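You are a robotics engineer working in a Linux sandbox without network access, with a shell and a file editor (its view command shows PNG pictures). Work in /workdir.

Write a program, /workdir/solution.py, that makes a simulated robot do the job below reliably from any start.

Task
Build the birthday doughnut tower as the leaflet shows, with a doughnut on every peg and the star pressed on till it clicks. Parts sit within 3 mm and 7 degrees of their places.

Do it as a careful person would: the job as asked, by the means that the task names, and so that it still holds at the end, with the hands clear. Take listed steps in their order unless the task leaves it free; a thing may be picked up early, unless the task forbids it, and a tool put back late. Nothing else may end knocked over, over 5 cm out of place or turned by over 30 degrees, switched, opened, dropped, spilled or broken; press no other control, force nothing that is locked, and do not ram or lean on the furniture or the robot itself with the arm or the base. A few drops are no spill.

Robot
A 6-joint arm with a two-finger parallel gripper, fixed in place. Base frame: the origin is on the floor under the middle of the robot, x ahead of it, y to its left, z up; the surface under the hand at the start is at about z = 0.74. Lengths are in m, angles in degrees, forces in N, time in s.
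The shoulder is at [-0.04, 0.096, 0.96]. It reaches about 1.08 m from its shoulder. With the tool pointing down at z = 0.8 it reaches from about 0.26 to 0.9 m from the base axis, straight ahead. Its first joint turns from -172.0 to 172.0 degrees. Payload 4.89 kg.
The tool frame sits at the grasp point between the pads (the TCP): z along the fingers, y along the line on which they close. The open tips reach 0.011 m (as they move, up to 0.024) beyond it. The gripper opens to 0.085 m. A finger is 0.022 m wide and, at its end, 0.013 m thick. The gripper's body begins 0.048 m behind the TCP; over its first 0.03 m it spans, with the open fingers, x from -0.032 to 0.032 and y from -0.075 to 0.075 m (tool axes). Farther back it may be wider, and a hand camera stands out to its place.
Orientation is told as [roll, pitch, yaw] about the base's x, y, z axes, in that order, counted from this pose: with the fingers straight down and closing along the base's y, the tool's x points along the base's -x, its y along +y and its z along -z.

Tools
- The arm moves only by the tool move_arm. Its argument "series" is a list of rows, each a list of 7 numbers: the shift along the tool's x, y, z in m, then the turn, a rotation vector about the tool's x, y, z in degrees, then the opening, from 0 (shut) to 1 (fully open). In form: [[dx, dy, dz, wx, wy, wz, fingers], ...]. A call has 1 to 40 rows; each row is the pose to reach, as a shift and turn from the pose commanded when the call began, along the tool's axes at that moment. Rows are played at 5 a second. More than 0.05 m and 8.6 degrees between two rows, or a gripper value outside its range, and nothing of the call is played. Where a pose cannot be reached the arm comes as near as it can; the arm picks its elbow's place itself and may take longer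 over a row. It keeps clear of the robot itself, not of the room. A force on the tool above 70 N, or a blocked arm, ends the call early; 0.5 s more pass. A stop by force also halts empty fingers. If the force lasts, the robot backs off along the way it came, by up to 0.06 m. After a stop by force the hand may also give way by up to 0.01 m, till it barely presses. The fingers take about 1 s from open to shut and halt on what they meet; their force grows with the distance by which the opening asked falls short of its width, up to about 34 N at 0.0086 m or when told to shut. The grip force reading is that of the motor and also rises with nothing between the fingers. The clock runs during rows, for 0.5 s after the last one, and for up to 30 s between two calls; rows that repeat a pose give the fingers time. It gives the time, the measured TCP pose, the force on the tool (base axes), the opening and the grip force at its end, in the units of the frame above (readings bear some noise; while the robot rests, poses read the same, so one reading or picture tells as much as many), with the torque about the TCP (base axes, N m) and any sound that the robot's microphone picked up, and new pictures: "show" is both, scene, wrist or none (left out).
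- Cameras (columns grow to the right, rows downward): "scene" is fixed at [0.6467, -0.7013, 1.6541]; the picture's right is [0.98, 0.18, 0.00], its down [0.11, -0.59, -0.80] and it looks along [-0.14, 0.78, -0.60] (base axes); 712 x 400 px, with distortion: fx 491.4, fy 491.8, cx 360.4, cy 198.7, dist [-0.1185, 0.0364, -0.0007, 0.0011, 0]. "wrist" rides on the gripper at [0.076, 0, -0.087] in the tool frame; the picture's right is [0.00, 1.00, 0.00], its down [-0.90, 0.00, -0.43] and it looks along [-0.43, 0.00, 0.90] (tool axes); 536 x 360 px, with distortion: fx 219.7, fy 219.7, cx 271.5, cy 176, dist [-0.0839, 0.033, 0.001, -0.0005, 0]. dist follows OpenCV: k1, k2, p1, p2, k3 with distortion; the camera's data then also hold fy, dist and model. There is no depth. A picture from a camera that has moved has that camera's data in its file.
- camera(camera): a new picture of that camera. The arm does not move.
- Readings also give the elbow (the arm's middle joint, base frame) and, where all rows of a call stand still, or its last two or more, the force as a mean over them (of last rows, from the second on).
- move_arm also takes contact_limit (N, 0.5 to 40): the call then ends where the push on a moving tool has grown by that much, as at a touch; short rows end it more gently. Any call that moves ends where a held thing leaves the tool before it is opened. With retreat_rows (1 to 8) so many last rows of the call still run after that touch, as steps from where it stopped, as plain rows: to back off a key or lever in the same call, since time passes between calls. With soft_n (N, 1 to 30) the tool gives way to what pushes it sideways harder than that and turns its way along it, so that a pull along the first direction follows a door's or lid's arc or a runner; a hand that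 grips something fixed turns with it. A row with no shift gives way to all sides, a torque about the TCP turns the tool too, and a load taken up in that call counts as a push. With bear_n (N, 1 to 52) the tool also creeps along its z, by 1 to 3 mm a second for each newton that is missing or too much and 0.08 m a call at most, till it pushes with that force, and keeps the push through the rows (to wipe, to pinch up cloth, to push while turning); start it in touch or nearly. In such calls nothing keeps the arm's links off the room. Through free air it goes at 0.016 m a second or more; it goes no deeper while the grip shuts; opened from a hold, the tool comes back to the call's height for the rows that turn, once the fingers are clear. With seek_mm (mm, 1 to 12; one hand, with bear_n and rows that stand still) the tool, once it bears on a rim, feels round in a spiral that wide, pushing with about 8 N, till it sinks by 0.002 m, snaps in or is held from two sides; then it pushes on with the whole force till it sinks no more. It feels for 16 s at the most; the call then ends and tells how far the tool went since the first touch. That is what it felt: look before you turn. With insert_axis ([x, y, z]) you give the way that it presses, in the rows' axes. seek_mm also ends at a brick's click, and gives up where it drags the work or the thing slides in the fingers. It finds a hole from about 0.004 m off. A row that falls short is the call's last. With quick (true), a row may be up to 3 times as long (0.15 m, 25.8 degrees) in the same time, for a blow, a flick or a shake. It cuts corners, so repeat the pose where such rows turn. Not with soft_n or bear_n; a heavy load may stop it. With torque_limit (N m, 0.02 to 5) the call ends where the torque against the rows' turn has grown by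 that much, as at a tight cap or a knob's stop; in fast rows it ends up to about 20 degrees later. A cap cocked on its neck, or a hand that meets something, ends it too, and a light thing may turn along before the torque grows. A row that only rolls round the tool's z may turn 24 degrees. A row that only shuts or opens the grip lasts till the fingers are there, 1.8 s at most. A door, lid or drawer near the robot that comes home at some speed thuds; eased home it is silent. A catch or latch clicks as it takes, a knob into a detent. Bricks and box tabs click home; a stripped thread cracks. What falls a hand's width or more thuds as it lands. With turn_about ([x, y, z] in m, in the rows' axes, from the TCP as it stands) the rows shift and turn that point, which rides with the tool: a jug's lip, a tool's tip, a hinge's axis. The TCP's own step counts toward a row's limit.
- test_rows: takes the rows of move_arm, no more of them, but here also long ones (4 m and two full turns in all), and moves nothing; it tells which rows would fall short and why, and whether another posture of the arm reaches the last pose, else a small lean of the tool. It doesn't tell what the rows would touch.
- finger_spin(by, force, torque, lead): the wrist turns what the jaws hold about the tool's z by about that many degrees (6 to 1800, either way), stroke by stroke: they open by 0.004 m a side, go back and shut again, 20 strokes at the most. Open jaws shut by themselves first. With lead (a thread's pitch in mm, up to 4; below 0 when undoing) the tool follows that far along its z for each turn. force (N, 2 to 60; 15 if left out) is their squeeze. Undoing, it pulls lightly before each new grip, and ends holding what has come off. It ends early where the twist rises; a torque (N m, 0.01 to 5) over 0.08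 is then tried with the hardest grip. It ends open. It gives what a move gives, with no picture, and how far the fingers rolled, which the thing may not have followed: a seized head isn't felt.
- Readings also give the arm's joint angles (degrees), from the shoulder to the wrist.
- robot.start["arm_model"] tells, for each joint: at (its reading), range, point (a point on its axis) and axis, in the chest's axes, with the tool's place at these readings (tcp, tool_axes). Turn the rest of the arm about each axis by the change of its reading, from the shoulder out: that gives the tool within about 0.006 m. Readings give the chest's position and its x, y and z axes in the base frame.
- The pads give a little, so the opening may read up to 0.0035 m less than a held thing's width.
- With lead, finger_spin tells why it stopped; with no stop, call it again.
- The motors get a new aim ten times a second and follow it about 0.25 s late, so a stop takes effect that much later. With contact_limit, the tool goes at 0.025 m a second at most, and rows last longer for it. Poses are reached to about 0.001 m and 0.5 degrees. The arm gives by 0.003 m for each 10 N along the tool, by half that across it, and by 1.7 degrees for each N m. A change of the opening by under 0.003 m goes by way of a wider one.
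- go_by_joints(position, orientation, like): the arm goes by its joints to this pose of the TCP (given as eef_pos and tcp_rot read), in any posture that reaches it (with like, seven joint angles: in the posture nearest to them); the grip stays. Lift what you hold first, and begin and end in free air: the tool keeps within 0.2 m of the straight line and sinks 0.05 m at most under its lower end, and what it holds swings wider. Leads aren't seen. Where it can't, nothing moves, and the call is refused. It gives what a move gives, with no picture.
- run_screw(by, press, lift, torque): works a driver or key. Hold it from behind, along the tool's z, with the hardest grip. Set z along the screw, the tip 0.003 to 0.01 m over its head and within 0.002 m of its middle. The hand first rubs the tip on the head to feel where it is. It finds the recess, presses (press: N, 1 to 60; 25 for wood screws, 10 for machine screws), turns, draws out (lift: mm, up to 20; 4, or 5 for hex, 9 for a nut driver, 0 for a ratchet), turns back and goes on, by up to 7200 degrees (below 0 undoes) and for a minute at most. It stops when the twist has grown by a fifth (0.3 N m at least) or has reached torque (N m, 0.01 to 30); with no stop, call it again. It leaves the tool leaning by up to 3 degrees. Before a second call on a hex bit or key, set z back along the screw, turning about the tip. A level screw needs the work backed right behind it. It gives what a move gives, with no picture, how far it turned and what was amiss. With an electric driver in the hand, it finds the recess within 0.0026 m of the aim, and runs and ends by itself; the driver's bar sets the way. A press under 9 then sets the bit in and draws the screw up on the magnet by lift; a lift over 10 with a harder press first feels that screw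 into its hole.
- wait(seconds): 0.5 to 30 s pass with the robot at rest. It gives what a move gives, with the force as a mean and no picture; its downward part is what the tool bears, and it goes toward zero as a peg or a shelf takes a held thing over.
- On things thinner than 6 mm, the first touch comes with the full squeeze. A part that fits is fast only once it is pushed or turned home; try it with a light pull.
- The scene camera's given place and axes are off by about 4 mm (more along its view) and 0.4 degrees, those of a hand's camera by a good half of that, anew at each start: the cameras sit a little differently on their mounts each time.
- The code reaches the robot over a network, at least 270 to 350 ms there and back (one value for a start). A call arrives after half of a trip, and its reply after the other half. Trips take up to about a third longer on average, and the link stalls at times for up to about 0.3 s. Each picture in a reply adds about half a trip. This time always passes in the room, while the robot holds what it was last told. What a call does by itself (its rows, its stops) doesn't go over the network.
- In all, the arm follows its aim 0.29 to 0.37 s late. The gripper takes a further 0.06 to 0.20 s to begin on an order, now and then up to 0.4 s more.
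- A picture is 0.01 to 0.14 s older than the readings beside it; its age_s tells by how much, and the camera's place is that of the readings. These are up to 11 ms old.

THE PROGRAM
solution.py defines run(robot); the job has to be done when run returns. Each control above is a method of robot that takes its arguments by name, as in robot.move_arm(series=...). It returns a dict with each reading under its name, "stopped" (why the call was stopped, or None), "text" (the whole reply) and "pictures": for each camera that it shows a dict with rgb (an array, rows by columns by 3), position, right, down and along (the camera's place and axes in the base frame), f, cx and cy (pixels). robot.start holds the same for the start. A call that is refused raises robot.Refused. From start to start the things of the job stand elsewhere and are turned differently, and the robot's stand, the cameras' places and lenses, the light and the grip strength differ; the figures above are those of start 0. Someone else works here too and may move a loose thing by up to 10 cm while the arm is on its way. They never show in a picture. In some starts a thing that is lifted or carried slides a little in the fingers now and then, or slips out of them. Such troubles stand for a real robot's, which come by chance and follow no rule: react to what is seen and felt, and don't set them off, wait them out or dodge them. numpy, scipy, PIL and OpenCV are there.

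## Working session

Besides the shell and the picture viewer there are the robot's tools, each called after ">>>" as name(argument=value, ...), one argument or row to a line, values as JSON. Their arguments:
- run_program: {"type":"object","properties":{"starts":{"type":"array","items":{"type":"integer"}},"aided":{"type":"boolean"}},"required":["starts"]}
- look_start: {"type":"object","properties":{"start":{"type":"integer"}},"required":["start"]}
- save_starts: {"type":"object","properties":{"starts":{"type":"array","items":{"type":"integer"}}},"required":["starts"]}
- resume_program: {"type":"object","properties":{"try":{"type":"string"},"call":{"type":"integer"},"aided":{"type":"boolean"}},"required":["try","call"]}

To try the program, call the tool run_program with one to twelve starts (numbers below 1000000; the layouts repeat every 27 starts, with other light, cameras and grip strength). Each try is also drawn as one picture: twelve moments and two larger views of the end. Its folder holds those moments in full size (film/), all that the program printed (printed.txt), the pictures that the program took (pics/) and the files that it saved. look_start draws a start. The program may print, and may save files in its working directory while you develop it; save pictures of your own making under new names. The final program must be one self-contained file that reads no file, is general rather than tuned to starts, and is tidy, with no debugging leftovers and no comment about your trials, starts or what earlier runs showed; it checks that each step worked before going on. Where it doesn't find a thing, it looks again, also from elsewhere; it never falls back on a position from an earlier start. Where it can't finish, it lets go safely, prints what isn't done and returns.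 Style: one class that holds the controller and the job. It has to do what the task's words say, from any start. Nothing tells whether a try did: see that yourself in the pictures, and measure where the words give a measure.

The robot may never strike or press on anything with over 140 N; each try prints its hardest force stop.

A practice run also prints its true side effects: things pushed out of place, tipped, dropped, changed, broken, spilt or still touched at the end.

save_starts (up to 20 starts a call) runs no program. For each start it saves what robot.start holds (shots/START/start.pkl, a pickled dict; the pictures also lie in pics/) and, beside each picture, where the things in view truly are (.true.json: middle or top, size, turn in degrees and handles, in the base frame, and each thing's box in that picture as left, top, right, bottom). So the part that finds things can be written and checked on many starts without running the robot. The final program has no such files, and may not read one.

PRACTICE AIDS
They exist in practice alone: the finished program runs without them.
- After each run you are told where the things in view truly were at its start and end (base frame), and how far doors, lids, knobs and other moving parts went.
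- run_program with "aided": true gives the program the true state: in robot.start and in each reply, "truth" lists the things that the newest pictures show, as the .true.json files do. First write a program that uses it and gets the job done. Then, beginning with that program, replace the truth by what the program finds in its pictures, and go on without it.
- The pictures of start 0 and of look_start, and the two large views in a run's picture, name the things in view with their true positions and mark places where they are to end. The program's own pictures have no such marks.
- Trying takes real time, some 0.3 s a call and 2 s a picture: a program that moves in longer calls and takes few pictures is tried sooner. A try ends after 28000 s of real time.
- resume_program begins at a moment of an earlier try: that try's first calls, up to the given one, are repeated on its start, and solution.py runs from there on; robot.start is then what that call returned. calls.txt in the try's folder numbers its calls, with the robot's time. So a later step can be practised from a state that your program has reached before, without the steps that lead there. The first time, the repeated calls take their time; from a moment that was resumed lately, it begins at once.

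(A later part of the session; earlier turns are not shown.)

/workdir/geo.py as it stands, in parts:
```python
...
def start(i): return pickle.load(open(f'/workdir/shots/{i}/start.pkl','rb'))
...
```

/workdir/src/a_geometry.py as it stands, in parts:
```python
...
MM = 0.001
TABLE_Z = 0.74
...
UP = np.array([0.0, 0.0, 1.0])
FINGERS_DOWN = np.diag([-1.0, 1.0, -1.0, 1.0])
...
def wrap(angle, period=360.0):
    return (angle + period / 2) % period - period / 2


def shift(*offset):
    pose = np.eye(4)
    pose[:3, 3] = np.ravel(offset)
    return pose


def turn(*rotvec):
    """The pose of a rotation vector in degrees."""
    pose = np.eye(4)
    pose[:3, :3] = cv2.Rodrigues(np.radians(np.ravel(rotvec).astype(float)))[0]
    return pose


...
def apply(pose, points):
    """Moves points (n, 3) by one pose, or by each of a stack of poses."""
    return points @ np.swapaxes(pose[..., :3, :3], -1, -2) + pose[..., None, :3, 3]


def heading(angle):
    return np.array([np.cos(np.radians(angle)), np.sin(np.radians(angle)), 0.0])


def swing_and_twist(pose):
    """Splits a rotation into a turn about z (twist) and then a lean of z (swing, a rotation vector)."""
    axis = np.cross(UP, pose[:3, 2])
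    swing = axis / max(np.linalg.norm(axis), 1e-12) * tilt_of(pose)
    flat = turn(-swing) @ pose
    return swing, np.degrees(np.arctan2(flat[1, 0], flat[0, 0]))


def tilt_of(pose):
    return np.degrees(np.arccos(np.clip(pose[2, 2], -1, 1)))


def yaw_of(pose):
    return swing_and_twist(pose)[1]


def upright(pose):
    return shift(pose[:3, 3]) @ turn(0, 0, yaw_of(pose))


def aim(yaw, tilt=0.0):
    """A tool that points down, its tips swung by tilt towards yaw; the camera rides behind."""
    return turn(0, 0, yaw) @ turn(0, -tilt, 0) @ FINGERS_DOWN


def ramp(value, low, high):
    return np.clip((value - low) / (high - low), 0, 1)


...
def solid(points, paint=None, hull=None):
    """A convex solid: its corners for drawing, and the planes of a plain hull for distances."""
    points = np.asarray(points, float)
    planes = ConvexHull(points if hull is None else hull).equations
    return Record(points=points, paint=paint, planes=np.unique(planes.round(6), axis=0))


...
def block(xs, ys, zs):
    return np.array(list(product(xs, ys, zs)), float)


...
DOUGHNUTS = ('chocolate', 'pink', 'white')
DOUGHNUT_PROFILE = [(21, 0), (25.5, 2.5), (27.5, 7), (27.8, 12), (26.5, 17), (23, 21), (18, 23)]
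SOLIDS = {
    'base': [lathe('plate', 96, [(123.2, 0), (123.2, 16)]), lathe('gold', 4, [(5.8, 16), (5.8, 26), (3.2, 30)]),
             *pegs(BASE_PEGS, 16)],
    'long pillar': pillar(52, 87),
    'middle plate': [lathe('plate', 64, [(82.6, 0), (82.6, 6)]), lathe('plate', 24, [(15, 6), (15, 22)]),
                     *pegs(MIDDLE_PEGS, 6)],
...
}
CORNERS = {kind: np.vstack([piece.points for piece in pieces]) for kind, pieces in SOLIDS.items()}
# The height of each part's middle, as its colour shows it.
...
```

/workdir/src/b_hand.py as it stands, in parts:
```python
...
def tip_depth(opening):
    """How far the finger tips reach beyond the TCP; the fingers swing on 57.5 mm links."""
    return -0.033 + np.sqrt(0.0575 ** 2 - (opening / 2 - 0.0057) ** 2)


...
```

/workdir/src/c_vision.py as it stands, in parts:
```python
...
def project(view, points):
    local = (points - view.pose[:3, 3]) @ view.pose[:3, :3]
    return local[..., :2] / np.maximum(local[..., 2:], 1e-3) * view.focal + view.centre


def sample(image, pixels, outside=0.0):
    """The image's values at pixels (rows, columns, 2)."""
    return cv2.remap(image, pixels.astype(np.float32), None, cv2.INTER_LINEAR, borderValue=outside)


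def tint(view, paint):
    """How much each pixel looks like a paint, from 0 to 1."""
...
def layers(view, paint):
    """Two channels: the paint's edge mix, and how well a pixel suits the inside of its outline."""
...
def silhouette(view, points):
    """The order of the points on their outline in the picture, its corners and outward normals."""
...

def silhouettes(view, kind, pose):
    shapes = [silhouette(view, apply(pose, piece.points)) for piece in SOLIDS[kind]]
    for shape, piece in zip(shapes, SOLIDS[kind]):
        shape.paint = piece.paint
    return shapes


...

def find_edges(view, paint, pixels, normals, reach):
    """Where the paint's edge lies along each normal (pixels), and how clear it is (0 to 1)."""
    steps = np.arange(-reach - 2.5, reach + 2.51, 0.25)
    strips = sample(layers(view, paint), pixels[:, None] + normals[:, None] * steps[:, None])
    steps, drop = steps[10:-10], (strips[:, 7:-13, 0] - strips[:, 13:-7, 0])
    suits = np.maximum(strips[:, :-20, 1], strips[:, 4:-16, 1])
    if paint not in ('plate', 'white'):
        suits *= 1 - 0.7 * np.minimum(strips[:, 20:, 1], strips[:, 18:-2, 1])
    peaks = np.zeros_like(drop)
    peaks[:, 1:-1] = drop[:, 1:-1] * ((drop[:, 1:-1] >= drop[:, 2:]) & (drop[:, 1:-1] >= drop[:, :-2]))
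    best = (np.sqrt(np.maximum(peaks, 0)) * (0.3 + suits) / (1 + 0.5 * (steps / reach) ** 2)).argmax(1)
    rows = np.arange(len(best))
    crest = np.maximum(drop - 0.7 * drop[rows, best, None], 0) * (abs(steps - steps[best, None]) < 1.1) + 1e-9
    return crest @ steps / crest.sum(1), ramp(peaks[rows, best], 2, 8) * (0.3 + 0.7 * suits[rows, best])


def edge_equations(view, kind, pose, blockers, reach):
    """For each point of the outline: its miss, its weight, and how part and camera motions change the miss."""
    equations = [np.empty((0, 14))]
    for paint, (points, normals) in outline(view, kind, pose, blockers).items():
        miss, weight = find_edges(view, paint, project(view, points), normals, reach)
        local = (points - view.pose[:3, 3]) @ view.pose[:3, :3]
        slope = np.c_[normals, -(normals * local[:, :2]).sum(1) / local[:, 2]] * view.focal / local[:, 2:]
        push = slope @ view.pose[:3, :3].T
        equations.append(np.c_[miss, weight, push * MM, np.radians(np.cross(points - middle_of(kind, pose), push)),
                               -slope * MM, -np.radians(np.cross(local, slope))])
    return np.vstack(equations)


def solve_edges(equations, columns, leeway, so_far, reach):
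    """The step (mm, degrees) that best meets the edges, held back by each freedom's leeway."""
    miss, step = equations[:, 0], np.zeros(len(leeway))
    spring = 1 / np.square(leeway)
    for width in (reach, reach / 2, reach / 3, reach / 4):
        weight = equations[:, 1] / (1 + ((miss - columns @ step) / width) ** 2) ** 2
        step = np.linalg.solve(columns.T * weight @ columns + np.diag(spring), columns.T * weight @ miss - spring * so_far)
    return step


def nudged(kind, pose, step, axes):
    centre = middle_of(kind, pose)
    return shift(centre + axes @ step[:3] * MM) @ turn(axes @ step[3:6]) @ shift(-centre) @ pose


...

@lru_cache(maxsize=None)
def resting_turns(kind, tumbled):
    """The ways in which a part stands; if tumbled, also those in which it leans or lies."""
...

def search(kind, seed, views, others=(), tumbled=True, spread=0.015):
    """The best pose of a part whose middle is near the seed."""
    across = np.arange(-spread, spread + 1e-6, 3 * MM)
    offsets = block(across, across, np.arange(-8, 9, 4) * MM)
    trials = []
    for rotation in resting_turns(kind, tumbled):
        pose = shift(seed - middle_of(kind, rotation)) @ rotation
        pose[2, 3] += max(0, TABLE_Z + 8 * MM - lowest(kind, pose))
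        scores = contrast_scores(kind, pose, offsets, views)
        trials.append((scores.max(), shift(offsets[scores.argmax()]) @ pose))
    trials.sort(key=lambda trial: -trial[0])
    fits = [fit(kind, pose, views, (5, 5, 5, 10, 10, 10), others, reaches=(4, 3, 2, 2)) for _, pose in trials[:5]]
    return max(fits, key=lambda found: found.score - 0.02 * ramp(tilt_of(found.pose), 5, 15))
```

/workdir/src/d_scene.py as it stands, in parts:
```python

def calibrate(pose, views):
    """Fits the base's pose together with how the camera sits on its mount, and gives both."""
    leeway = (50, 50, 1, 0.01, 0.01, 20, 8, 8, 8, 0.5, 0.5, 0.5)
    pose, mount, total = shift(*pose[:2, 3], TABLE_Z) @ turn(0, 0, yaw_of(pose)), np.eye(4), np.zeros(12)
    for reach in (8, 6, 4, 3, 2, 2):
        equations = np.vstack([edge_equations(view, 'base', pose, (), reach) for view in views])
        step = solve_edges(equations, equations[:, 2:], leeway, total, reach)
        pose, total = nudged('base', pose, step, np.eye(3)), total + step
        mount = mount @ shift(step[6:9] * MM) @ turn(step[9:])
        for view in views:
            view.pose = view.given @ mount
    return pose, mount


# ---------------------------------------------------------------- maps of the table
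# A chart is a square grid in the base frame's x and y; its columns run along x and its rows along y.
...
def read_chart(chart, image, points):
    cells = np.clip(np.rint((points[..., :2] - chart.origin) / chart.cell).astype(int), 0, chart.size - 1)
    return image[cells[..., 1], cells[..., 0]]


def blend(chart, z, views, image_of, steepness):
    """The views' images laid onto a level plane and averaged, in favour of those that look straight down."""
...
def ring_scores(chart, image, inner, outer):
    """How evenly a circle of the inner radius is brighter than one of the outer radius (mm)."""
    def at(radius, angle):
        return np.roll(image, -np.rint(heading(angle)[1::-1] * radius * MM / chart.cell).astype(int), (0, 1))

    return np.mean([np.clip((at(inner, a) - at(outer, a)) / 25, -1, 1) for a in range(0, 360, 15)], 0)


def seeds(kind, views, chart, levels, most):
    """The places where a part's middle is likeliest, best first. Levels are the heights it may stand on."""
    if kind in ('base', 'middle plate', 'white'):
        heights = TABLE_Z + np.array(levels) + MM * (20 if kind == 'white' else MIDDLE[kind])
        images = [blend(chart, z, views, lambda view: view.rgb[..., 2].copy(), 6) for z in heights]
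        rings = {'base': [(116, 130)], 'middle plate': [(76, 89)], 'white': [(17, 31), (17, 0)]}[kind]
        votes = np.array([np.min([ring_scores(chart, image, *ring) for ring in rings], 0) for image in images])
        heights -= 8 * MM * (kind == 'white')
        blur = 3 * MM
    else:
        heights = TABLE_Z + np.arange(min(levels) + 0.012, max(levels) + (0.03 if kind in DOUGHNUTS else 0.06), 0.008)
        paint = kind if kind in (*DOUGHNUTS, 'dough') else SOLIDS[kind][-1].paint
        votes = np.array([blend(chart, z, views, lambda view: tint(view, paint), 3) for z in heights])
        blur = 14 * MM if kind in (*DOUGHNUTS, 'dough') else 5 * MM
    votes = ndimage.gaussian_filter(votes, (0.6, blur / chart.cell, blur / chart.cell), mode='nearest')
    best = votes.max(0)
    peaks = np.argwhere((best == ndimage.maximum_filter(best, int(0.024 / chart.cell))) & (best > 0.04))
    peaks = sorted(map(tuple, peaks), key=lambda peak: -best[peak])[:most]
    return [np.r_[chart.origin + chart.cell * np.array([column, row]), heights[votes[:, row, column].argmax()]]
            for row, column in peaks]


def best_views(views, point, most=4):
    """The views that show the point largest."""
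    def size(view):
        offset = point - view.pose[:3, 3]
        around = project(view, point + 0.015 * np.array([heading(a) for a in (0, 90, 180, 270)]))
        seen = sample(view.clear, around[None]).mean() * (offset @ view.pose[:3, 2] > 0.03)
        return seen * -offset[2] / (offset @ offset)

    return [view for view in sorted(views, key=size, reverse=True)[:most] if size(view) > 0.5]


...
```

View /workdir/v/a.png

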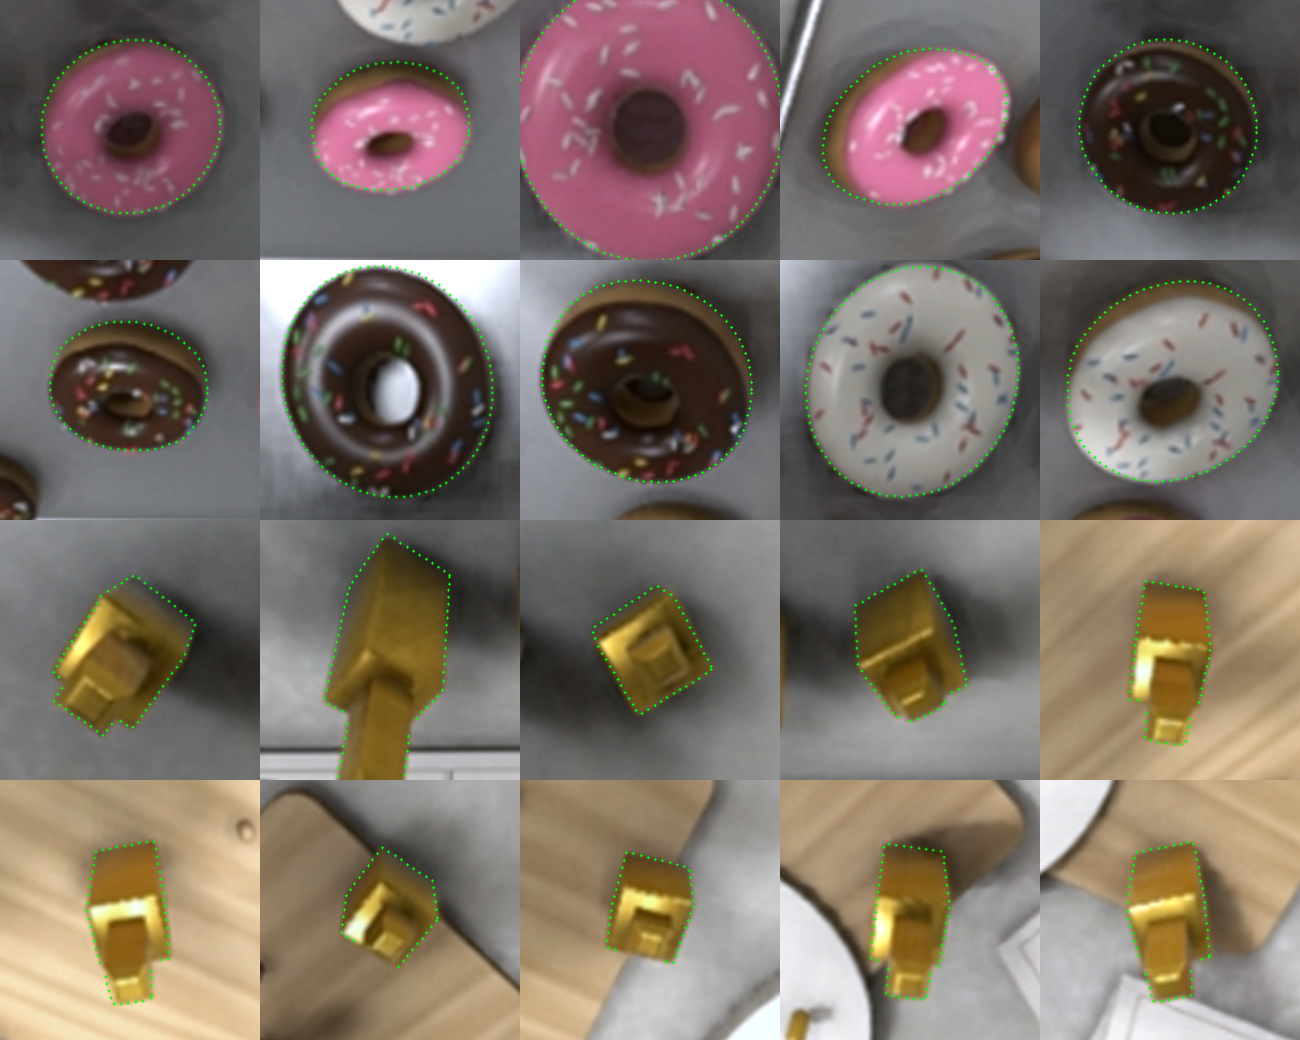

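```bash
cd /workdir; python - <<'E'
import re
s=open('src/a_geometry.py').read()
s=s.replace("[(21, 0), (25.5, 2.5), (27.5, 7), (27.8, 12), (26.5, 17), (23, 21), (18, 23)]","[(17.5, 0), (24.3, 2.5), (27.3, 7), (27.5, 12), (26.9, 17), (25, 20), (18.8, 22.3)]")
s=s[:s.index("CORNERS = {")]+'''# The height (mm) of each part's middle, as its colour shows it.
MIDDLE = {'base': 16, 'long pillar': 33, 'middle plate': 6, 'short pillar': 17, 'top plate': 44, 'star': 36,
          **dict.fromkeys(DOUGHNUTS, 11.5)}
# The turn about its axis (degrees) after which a part fits the same way again; round parts have small steps.
SYMMETRY = {'base': 90, 'long pillar': 90, 'middle plate': 90, 'short pillar': 90, 'top plate': 15, 'star': 180,
            **dict.fromkeys(DOUGHNUTS, 10)}


def make_thing(kind, pose):
    return Record(kind=kind, pose=pose, solids=SOLIDS[kind], score=0.0, points=0, sure=False, home=False)


def moved(thing, pose):
    return Record(**{**vars(thing), 'pose': pose})


def middle_of(thing):
    return thing.pose[:3, 3] + thing.pose[:3, 2] * MIDDLE[thing.kind] * MM


def corners_of(thing):
    return apply(thing.pose, np.vstack([piece.points for piece in thing.solids]))


def posed(piece, pose):
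    normals = piece.planes[:, :3] @ pose[:3, :3].T
    return Record(points=apply(pose, piece.points), paint=piece.paint,
                  planes=np.c_[normals, piece.planes[:, 3] - normals @ pose[:3, 3]])


def solids_of(things):
    return [posed(piece, thing.pose) for thing in things for piece in thing.solids]


def gaps(balls, solids, within=0.05):
    """The least gap between each set of balls (sets, n, 4) and each solid, as (sets, solids)."""
    least = np.full((len(balls), len(solids) + 1), within)
    low, high = balls[..., :3] - balls[..., 3:] - within, balls[..., :3] + balls[..., 3:] + within
    lowest, highest = low.min((0, 1)), high.max((0, 1))
    for column, piece in enumerate(solids):
        bottom, top = piece.points.min(0), piece.points.max(0)
        if (lowest < top).all() and (bottom < highest).all():
            sets, members = np.nonzero(((low < top) & (bottom < high)).all(-1))
            near = balls[sets, members]
            np.minimum.at(least[:, column], sets,
                          (near[:, :3] @ piece.planes[:, :3].T + piece.planes[:, 3]).max(1) - near[:, 3])
    return least


def gap_at(point, solids):
    return gaps(np.r_[point, 0][None, None], solids).min()
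'''
open('src/a_geometry.py','w').write(s)

s=open('src/c_vision.py').read()
head=s[:s.index("def silhouettes(")]
fe=s[s.index("def find_edges("):s.index("def edge_equations(")]
se=s[s.index("def solve_edges("):s.index("def nudged(")]
rt=s[s.index("@lru_cache(maxsize=None)\ndef resting_turns"):s.index("def search(")]
s=head+'''def silhouettes(view, things):
    shapes = []
    for thing in things:
        if (middle_of(thing) - view.pose[:3, 3]) @ view.pose[:3, 2] > 0.03:
            for piece in thing.solids:
                shapes.append(silhouette(view, apply(thing.pose, piece.points)))
                shapes[-1].paint = piece.paint
    return shapes


def outline(view, thing, blockers=(), spacing=2.5):
    """Points on the thing's visible outline, by paint: {paint: (points, normals in the picture)}."""
    shapes, found = silhouettes(view, [thing]), {}
    for piece, shape in zip(thing.solids, shapes):
        ends = np.r_[0, np.cumsum(shape.lengths)]
        steps = np.arange(0.5, ends[-1] + 0.5, max(spacing, ends[-1] * spacing / 400)).clip(max=ends[-1] - 1e-9)
        side = np.searchsorted(ends, steps, 'right') - 1
        share = ((steps - ends[side]) / shape.lengths[side])[:, None]
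        first, second = piece.points[shape.order[side]], piece.points[np.roll(shape.order, -1)[side]]
        points = apply(thing.pose, first + (second - first) * share)
        pixels = project(view, points)
        seen = sample(view.clear, pixels[None])[0] > 0.99
        for other in (*shapes, *blockers):
            hides = other.paint == shape.paint or other.height > shape.height - 4 * MM
            if other is not shape and hides and (other.low < shape.high).all() and (shape.low < other.high).all():
                seen &= (pixels @ other.normals.T - (other.corners * other.normals).sum(1)).max(1) > 1.5
        if seen.any():
            found.setdefault(piece.paint, []).append((points[seen], shape.normals[side][seen]))
    return {paint: tuple(map(np.vstack, zip(*parts))) for paint, parts in found.items()}


'''+fe+'''def edge_equations(view, thing, blockers, reach):
    """For each point of the outline: its miss, its weight, and how motions of thing and camera change the miss."""
    equations = [np.empty((0, 14))]
    for paint, (points, normals) in outline(view, thing, blockers).items():
        miss, weight = find_edges(view, paint, project(view, points), normals, reach)
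        local = (points - view.pose[:3, 3]) @ view.pose[:3, :3]
        slope = np.c_[normals, -(normals * local[:, :2]).sum(1) / local[:, 2]] * view.focal / local[:, 2:]
        push = slope @ view.pose[:3, :3].T
        equations.append(np.c_[miss, weight, push * MM, np.radians(np.cross(points - middle_of(thing), push)),
                               -slope * MM, -np.radians(np.cross(local, slope))])
    return np.vstack(equations)


'''+se+'''def nudged(thing, step, axes=np.eye(3)):
    centre = middle_of(thing)
    return moved(thing, shift(centre + axes @ step[:3] * MM) @ turn(axes @ step[3:6]) @ shift(-centre) @ thing.pose)


def fit(thing, views, leeway, others=(), axes=np.eye(3), reaches=(5, 3, 2, 2)):
    """A copy of the thing, drawn onto the edges in the views. Leeway is in mm and degrees, along and about the axes.

    Its score is the share of the visible outline that the pictures bear out.
    """
    blockers, total = [silhouettes(view, others) for view in views], np.zeros(6)
    for reach in reaches:
        equations = np.vstack([edge_equations(view, thing, hiding, reach) for view, hiding in zip(views, blockers)])
        columns = np.c_[equations[:, 2:5] @ axes, equations[:, 5:8] @ axes]
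        step = solve_edges(equations, columns, np.maximum(leeway, 1e-3), total, reach)
        thing, total = nudged(thing, step, axes), total + step
    tolerance = np.maximum(np.linalg.norm(equations[:, 2:5], axis=1), 0.9)
    support = equations[:, 1] * ramp(-abs(equations[:, 0] - columns @ step) / tolerance, -1.6, -0.8)
    thing.score, thing.points = support.sum() / max(len(support), 15), len(support)
    return thing


def best_offset(thing, offsets, views):
    """Among shifts of the thing, the one whose outline best parts its paint from the ground."""
    total, count = np.zeros(len(offsets)), 1
    for view in views:
        gap = max(1.4, 2.5 * MM * view.focal / np.linalg.norm(middle_of(thing) - view.pose[:3, 3]))
        for paint, (points, normals) in outline(view, thing, spacing=2 * gap).items():
            pixels = project(view, points + offsets[:, None])
            inner, outer = (sample(layers(view, paint), pixels + side * gap * normals) for side in (-1, 1))
            total += (np.clip((inner[..., 0] - outer[..., 0]) / 25, -1, 1) * inner[..., 1]).sum(1)
            count += len(points)
    thing = moved(thing, shift(offsets[total.argmax()]) @ thing.pose)
    thing.score = total.max() / max(count, 12)
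    return thing


'''+rt+'''def icing_match(doughnut, views):
    """How well the faces in view show the doughnut's icing on its top and bare dough underneath."""
    total, weights = 0.0, 1e-6
    for view in views:
        sight = view.pose[:3, 3] - middle_of(doughnut)
        facing = sight @ doughnut.pose[:3, 2] / np.linalg.norm(sight)
        ring = np.array([heading(a) * 16 + UP * (22 if facing > 0 else 0) for a in range(0, 360, 15)]) * MM
        pixels = project(view, apply(doughnut.pose, ring))[None]
        weight = sample(view.clear, pixels) * facing ** 2
        total += (sample(tint(view, doughnut.kind if facing > 0 else 'dough'), pixels) * weight).sum()
        weights += weight.sum()
    return total / weights


def search(kind, seed, views, others=(), tumbled=True):
    """The best pose of a part whose middle is near the seed."""
    across = np.arange(-15, 16, 3) * MM
    offsets, trials = block(across, across, np.arange(-8, 9, 4) * MM), []
    for rotation in resting_turns(kind, tumbled):
        thing = make_thing(kind, shift(seed) @ rotation @ shift(0, 0, -MIDDLE[kind] * MM))
        thing.pose[2, 3] += max(0, TABLE_Z + 8 * MM - corners_of(thing)[:, 2].min())
        trials.append(best_offset(thing, offsets, views))
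    trials.sort(key=lambda trial: -trial.score)
    best = max((fit(trial, views, (5, 5, 5, 10, 10, 10), others) for trial in trials[:5]), key=lambda one: one.score)
    if tilt_of(best.pose) < 20:
        level = fit(moved(best, upright(best.pose)), views, (5, 5, 5, 0, 0, 10), others)
        if tilt_of(best.pose) < 3 or level.score > best.score - 0.04:
            best = level
    if kind in DOUGHNUTS:
        flipped = moved(best, best.pose @ shift(0, 0, 23 * MM) @ turn(180, 0, 0))
        if tumbled and icing_match(flipped, views) > icing_match(best, views) + 0.2:
            best = fit(flipped, views, (5, 5, 5, 10, 10, 10), others)
        best.score *= ramp(icing_match(best, views), 0.1, 0.45)
    best.score *= ramp(corners_of(best)[:, 2].min() - TABLE_Z, -0.012, -0.004)
    return best
'''
open('src/c_vision.py','w').write(s)

s=open('src/d_scene.py').read()
a=s.index("def calibrate(");b=s.index("# ---------------------------------------------------------------- maps")
s=s[:a]+'''def calibrate(base, views):
    """Fits the base's pose together with how the camera sits on its mount, and gives both."""
    leeway = (50, 50, 1, 0.001, 0.001, 20, 8, 8, 8, 0.5, 0.5, 0.5)
    base = moved(base, shift(*base.pose[:2, 3], TABLE_Z) @ turn(0, 0, yaw_of(base.pose)))
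    mount, total = np.eye(4), np.zeros(12)
    for reach in (8, 6, 4, 3, 2, 2):
        for view in views:
            view.pose = view.given @ mount
        equations = np.vstack([edge_equations(view, base, (), reach) for view in views])
        step = solve_edges(equations, equations[:, 2:], leeway, total, reach)
        base, mount, total = nudged(base, step), mount @ shift(step[6:9] * MM) @ turn(step[9:]), total + step
    return base, mount


'''+s[b:]
a=s.index("def seeds(");b=s.index("def best_views(")
s=s[:a]+'''# Marks that lead to parts. A pale ring: its radii (mm, inside and outside), its height, and the middle above it.
RINGS = {'base': ([(116, 130)], 16, 0), 'middle plate': ([(76, 89)], 6, 0), 'top plate': ([(27, 39)], 18, 26),
         'white': ([(17, 31), (17, 0)], 20, -8)}
MARKS = {'base': ['base'], 'middle plate': ['middle plate'], 'top plate': ['top plate', 'gold'], 'star': ['red'],
         'long pillar': ['gold'], 'short pillar': ['gold'], **{kind: [kind, 'dough'] for kind in DOUGHNUTS}}


def seeds(mark, views, chart, highest):
    """The places where a mark suggests a part's middle, best first. Parts may rest up to highest above the table."""
    if mark in RINGS:
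        rings, height, rise = RINGS[mark]
        heights = TABLE_Z + height * MM + np.arange(0.003, highest + 0.004, 0.012)
        images = [blend(chart, z, views, lambda view: view.rgb[..., 2].copy(), 6) for z in heights]
        votes = np.array([np.min([ring_scores(chart, image, *ring) for ring in rings], 0) for image in images])
        heights, blur = heights + rise * MM, 3 * MM
    else:
        tall = mark in ('gold', 'red')
        heights = TABLE_Z + np.arange(0.012, highest + (0.055 if tall else 0.03), 0.008)
        votes = np.array([blend(chart, z, views, lambda view: tint(view, mark), 3) for z in heights])
        blur = (5 if tall else 14) * MM
    votes = ndimage.gaussian_filter(votes, (0.6, blur / chart.cell, blur / chart.cell), mode='nearest')
    best = votes.max(0)
    peaks = np.argwhere((best == ndimage.maximum_filter(best, int(0.024 / chart.cell))) & (best > 0.05))
    return [np.r_[chart.origin + chart.cell * np.array([column, row]), heights[votes[:, row, column].argmax()]]
            for row, column in sorted(map(tuple, peaks), key=lambda peak: -best[peak])[:40]]


'''+s[b:]
s+='''

def find_table(edges, robot_at):
    """The table's frame, from its front edge against the dark floor: x runs inwards and y to the left."""
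    one, two, _ = max(edges, key=lambda edge: np.linalg.norm(edge[1] - edge[0]) * edge[2])
    inward = (two - one)[::-1] * [1, -1]
    inward *= np.sign(inward @ (one - robot_at[:2]))
    return shift(*one, TABLE_Z) @ turn(0, 0, np.degrees(np.arctan2(inward[1], inward[0])))


def find_wall(chart, brightness, table, leftmost):
    """How far left (table frame) the hand may go: up to the dark seam at the wall's foot, or just past the things."""
    across = leftmost + np.arange(0.015, 0.33, 0.002)
    lines = apply(table, block(np.linspace(0.04, 0.5, 40), across, (0,))).reshape(40, -1, 3)
    seen = read_chart(chart, brightness, lines)
    seam = np.median(np.minimum(seen[:, :-24], seen[:, 24:]) - seen[:, 12:-12], 0)
    return across[12 + seam.argmax()] if seam.max() > 4 else leftmost + 0.06


def regions(chart, mask, least_area):
    """The convex outlines (base x and y) of a mask's large patches."""
    mask = cv2.morphologyEx(mask.astype(np.uint8), cv2.MORPH_OPEN, np.ones((7, 7)))
    return [cv2.convexHull(patch)[:, 0] * chart.cell + chart.origin
            for patch in cv2.findContours(mask, cv2.RETR_EXTERNAL, cv2.CHAIN_APPROX_SIMPLE)[0]
            if cv2.contourArea(patch) * chart.cell ** 2 > least_area]


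def find_clutter(chart, picture):
    """Large blue, green and purple things, as solids of a hand's height."""
    red, green, blue = cv2.split(picture)
    return [solid([(*corner, z) for corner in patch for z in (TABLE_Z, TABLE_Z + 0.1)])
            for patch in regions(chart, np.maximum(green, blue) > 1.25 * red + 10, 0.004)]


def find_relief(chart, picture, edges):
    """How high the low things rise over the table: the wooden board, and rims along straight edges."""
    def cells(points):
        return np.rint((np.array(points) - chart.origin) / chart.cell).astype(np.int32)

    relief = np.zeros(picture.shape[:2], np.float32)
    for edge in edges:
        cv2.polylines(relief, [cells(edge[:2])], False, 0.012, 3)
    red, green, blue = cv2.split(picture)
    for patch in regions(chart, (red > 1.3 * blue) & (green > 1.15 * blue) & (green > 90), 0.01):
        cv2.fillConvexPoly(relief, cells(patch), 0.009)
    return relief
'''
open('src/d_scene.py','w').write(s)

s=open('src/b_hand.py').read()
s+='''

def part_balls(thing):
    """Points that cover a carried part, in its own frame."""
    points = np.vstack([piece.points * [share, share, 1] for piece in thing.solids for share in (1, 0.7, 0.35)])
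    points = points[np.unique(np.rint(points / 0.012), axis=0, return_index=True)[1]]
    return np.c_[points, np.full(len(points), 2 * MM)]


def carried(poses, balls):
    return np.concatenate([apply(poses, balls[:, :3]), np.broadcast_to(balls[:, 3:], (len(poses), len(balls), 1))], -1)


def glide(start, end, whole_turns=0, step=0.015, angle=5.0, bulge=np.zeros(3), straighten=0.0):
    """Tool poses from start (left out) to end. The way may bulge, and the tool may stand straighter halfway."""
    (swing0, twist0), (swing1, twist1) = (swing_and_twist(pose @ FINGERS_DOWN) for pose in (start, end))
    lean0, lean1 = turn(0, 0, -twist0)[:3, :3] @ swing0, turn(0, 0, -twist1)[:3, :3] @ swing1
    twist, way = wrap(twist1 - twist0) + 360 * whole_turns, end[:3, 3] - start[:3, 3]
    turning = abs(twist) + np.linalg.norm(lean1 - lean0) + np.pi * straighten * max(map(np.linalg.norm, (lean0, lean1)))
    count = int(max((np.linalg.norm(way) + np.pi * np.linalg.norm(bulge)) / step, turning / angle)) + 1
    poses = []
    for share in np.arange(1, count + 1) / count:
        hump = np.sin(np.pi * share)
        poses.append(shift(start[:3, 3] + way * share + bulge * hump) @ turn(0, 0, twist0 + twist * share)
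                     @ turn((lean0 + (lean1 - lean0) * share) * (1 - straighten * hump)) @ FINGERS_DOWN)
    return np.array(poses)


# ---------------------------------------------------------------- grasps
# Where the pads may hold each part: (width, height on its axis, turn of the jaws about it, bite of the tips, cost).

HOLDS = {
    'long pillar': [(24, 38, 0, 14, 0), (24, 38, 0, 7, 0.4), (24, 18, 0, 7, 0.8)],
    'short pillar': [(24, 19, 0, 10, 0), (24, 21, 0, 6, 0.4)],
    'middle plate': [(30, 15.5, spin, bite, cost) for spin in (0, 30, 60) for bite, cost in ((6, 0), (4, 0.6))],
    'top plate': [(10, 48, 0, 14, 0), (10, 40, 0, 7, 0.5), (10, 56, 0, 7, 0.7)],
    'star': [(6, 46, 0, 12, 0), (6, 46, 0, 6, 0.5), *[(17.6, 11, spin, 5, 1) for spin in (90, 60, 120)]],
    **dict.fromkeys(DOUGHNUTS, [(55, 11.5, 0, 7, 0), (55, 11.5, 0, 4.5, 0.5)]),
}


@lru_cache(maxsize=None)
def grasps(kind):
    """The tool's poses in the part's frame, cheapest first. The tool leans about the line on which the jaws close."""
    found = []
    for width, height, spin, bite, cost in HOLDS[kind]:
        for lean, aside in product(np.arange(-180, 180, 7.5), (0, -5, 5)):
            pose = shift(0, 0, height * MM) @ aim(spin, lean) @ shift(aside * MM, 0, bite * MM - tip_depth(width * MM))
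            if abs(lean) <= (180 if kind in DOUGHNUTS else 90) and (lean or not aside):
                found.append(Record(pose=pose, width=width * MM, bite=bite * MM,
                                    cost=cost + abs(lean) / 30 + abs(aside) / 12))
    return sorted(found, key=lambda grasp: grasp.cost)


@lru_cache(maxsize=None)
def spins(kind):
    return np.array([turn(0, 0, angle) for angle in range(0, 360, SYMMETRY[kind])])
'''
open('src/b_hand.py','w').write(s)
E
python - <<'E'
import pickle,numpy as np
for s in (0,3,7,12,19,26,54):
    d=pickle.load(open(f'/workdir/shots/{s}/start.pkl','rb'));m=d['arm_model'];P=np.array(m['point']);A=np.array(m['axis'])
    print(s,d['chest position'],P[0],np.round([(P[6]-P[0])@A[1],np.linalg.norm(np.cross(P[3]-P[1],A[1])),np.linalg.norm(np.cross(P[4]-P[3],A[1])),abs((P[6]-P[5])@A[5]),abs((m['tcp']-P[5])@A[6])],4),d['width'])
E
```

```text
0 [0.0, -0.0, 0.96] [0.06 0.   0.  ] [0.134  0.425  0.392  0.1001 0.2421] 0.0852
3 [-0.0002, 0.0002, 0.96] [0.06 0.   0.  ] [0.1339 0.425  0.392  0.1    0.2421] 0.085
7 [-0.0, 0.0, 0.9598] [0.06 0.   0.  ] [0.134  0.4249 0.3919 0.1    0.242 ] 0.0855
12 [0.0, -0.0001, 0.9601] [0.06 0.   0.  ] [0.134  0.425  0.392  0.1    0.2421] 0.0852
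19 [0.0, 0.0, 0.9602] [0.06 0.   0.  ] [0.134  0.4251 0.392  0.1    0.2421] 0.0853
26 [-0.0002, 0.0001, 0.9601] [0.06 0.   0.  ] [0.1339 0.425  0.3919 0.1    0.242 ] 0.0852
54 [-0.0, -0.0001, 0.96] [0.06 0.   0.  ] [0.134  0.425  0.392  0.1    0.2421] 0.0853
```

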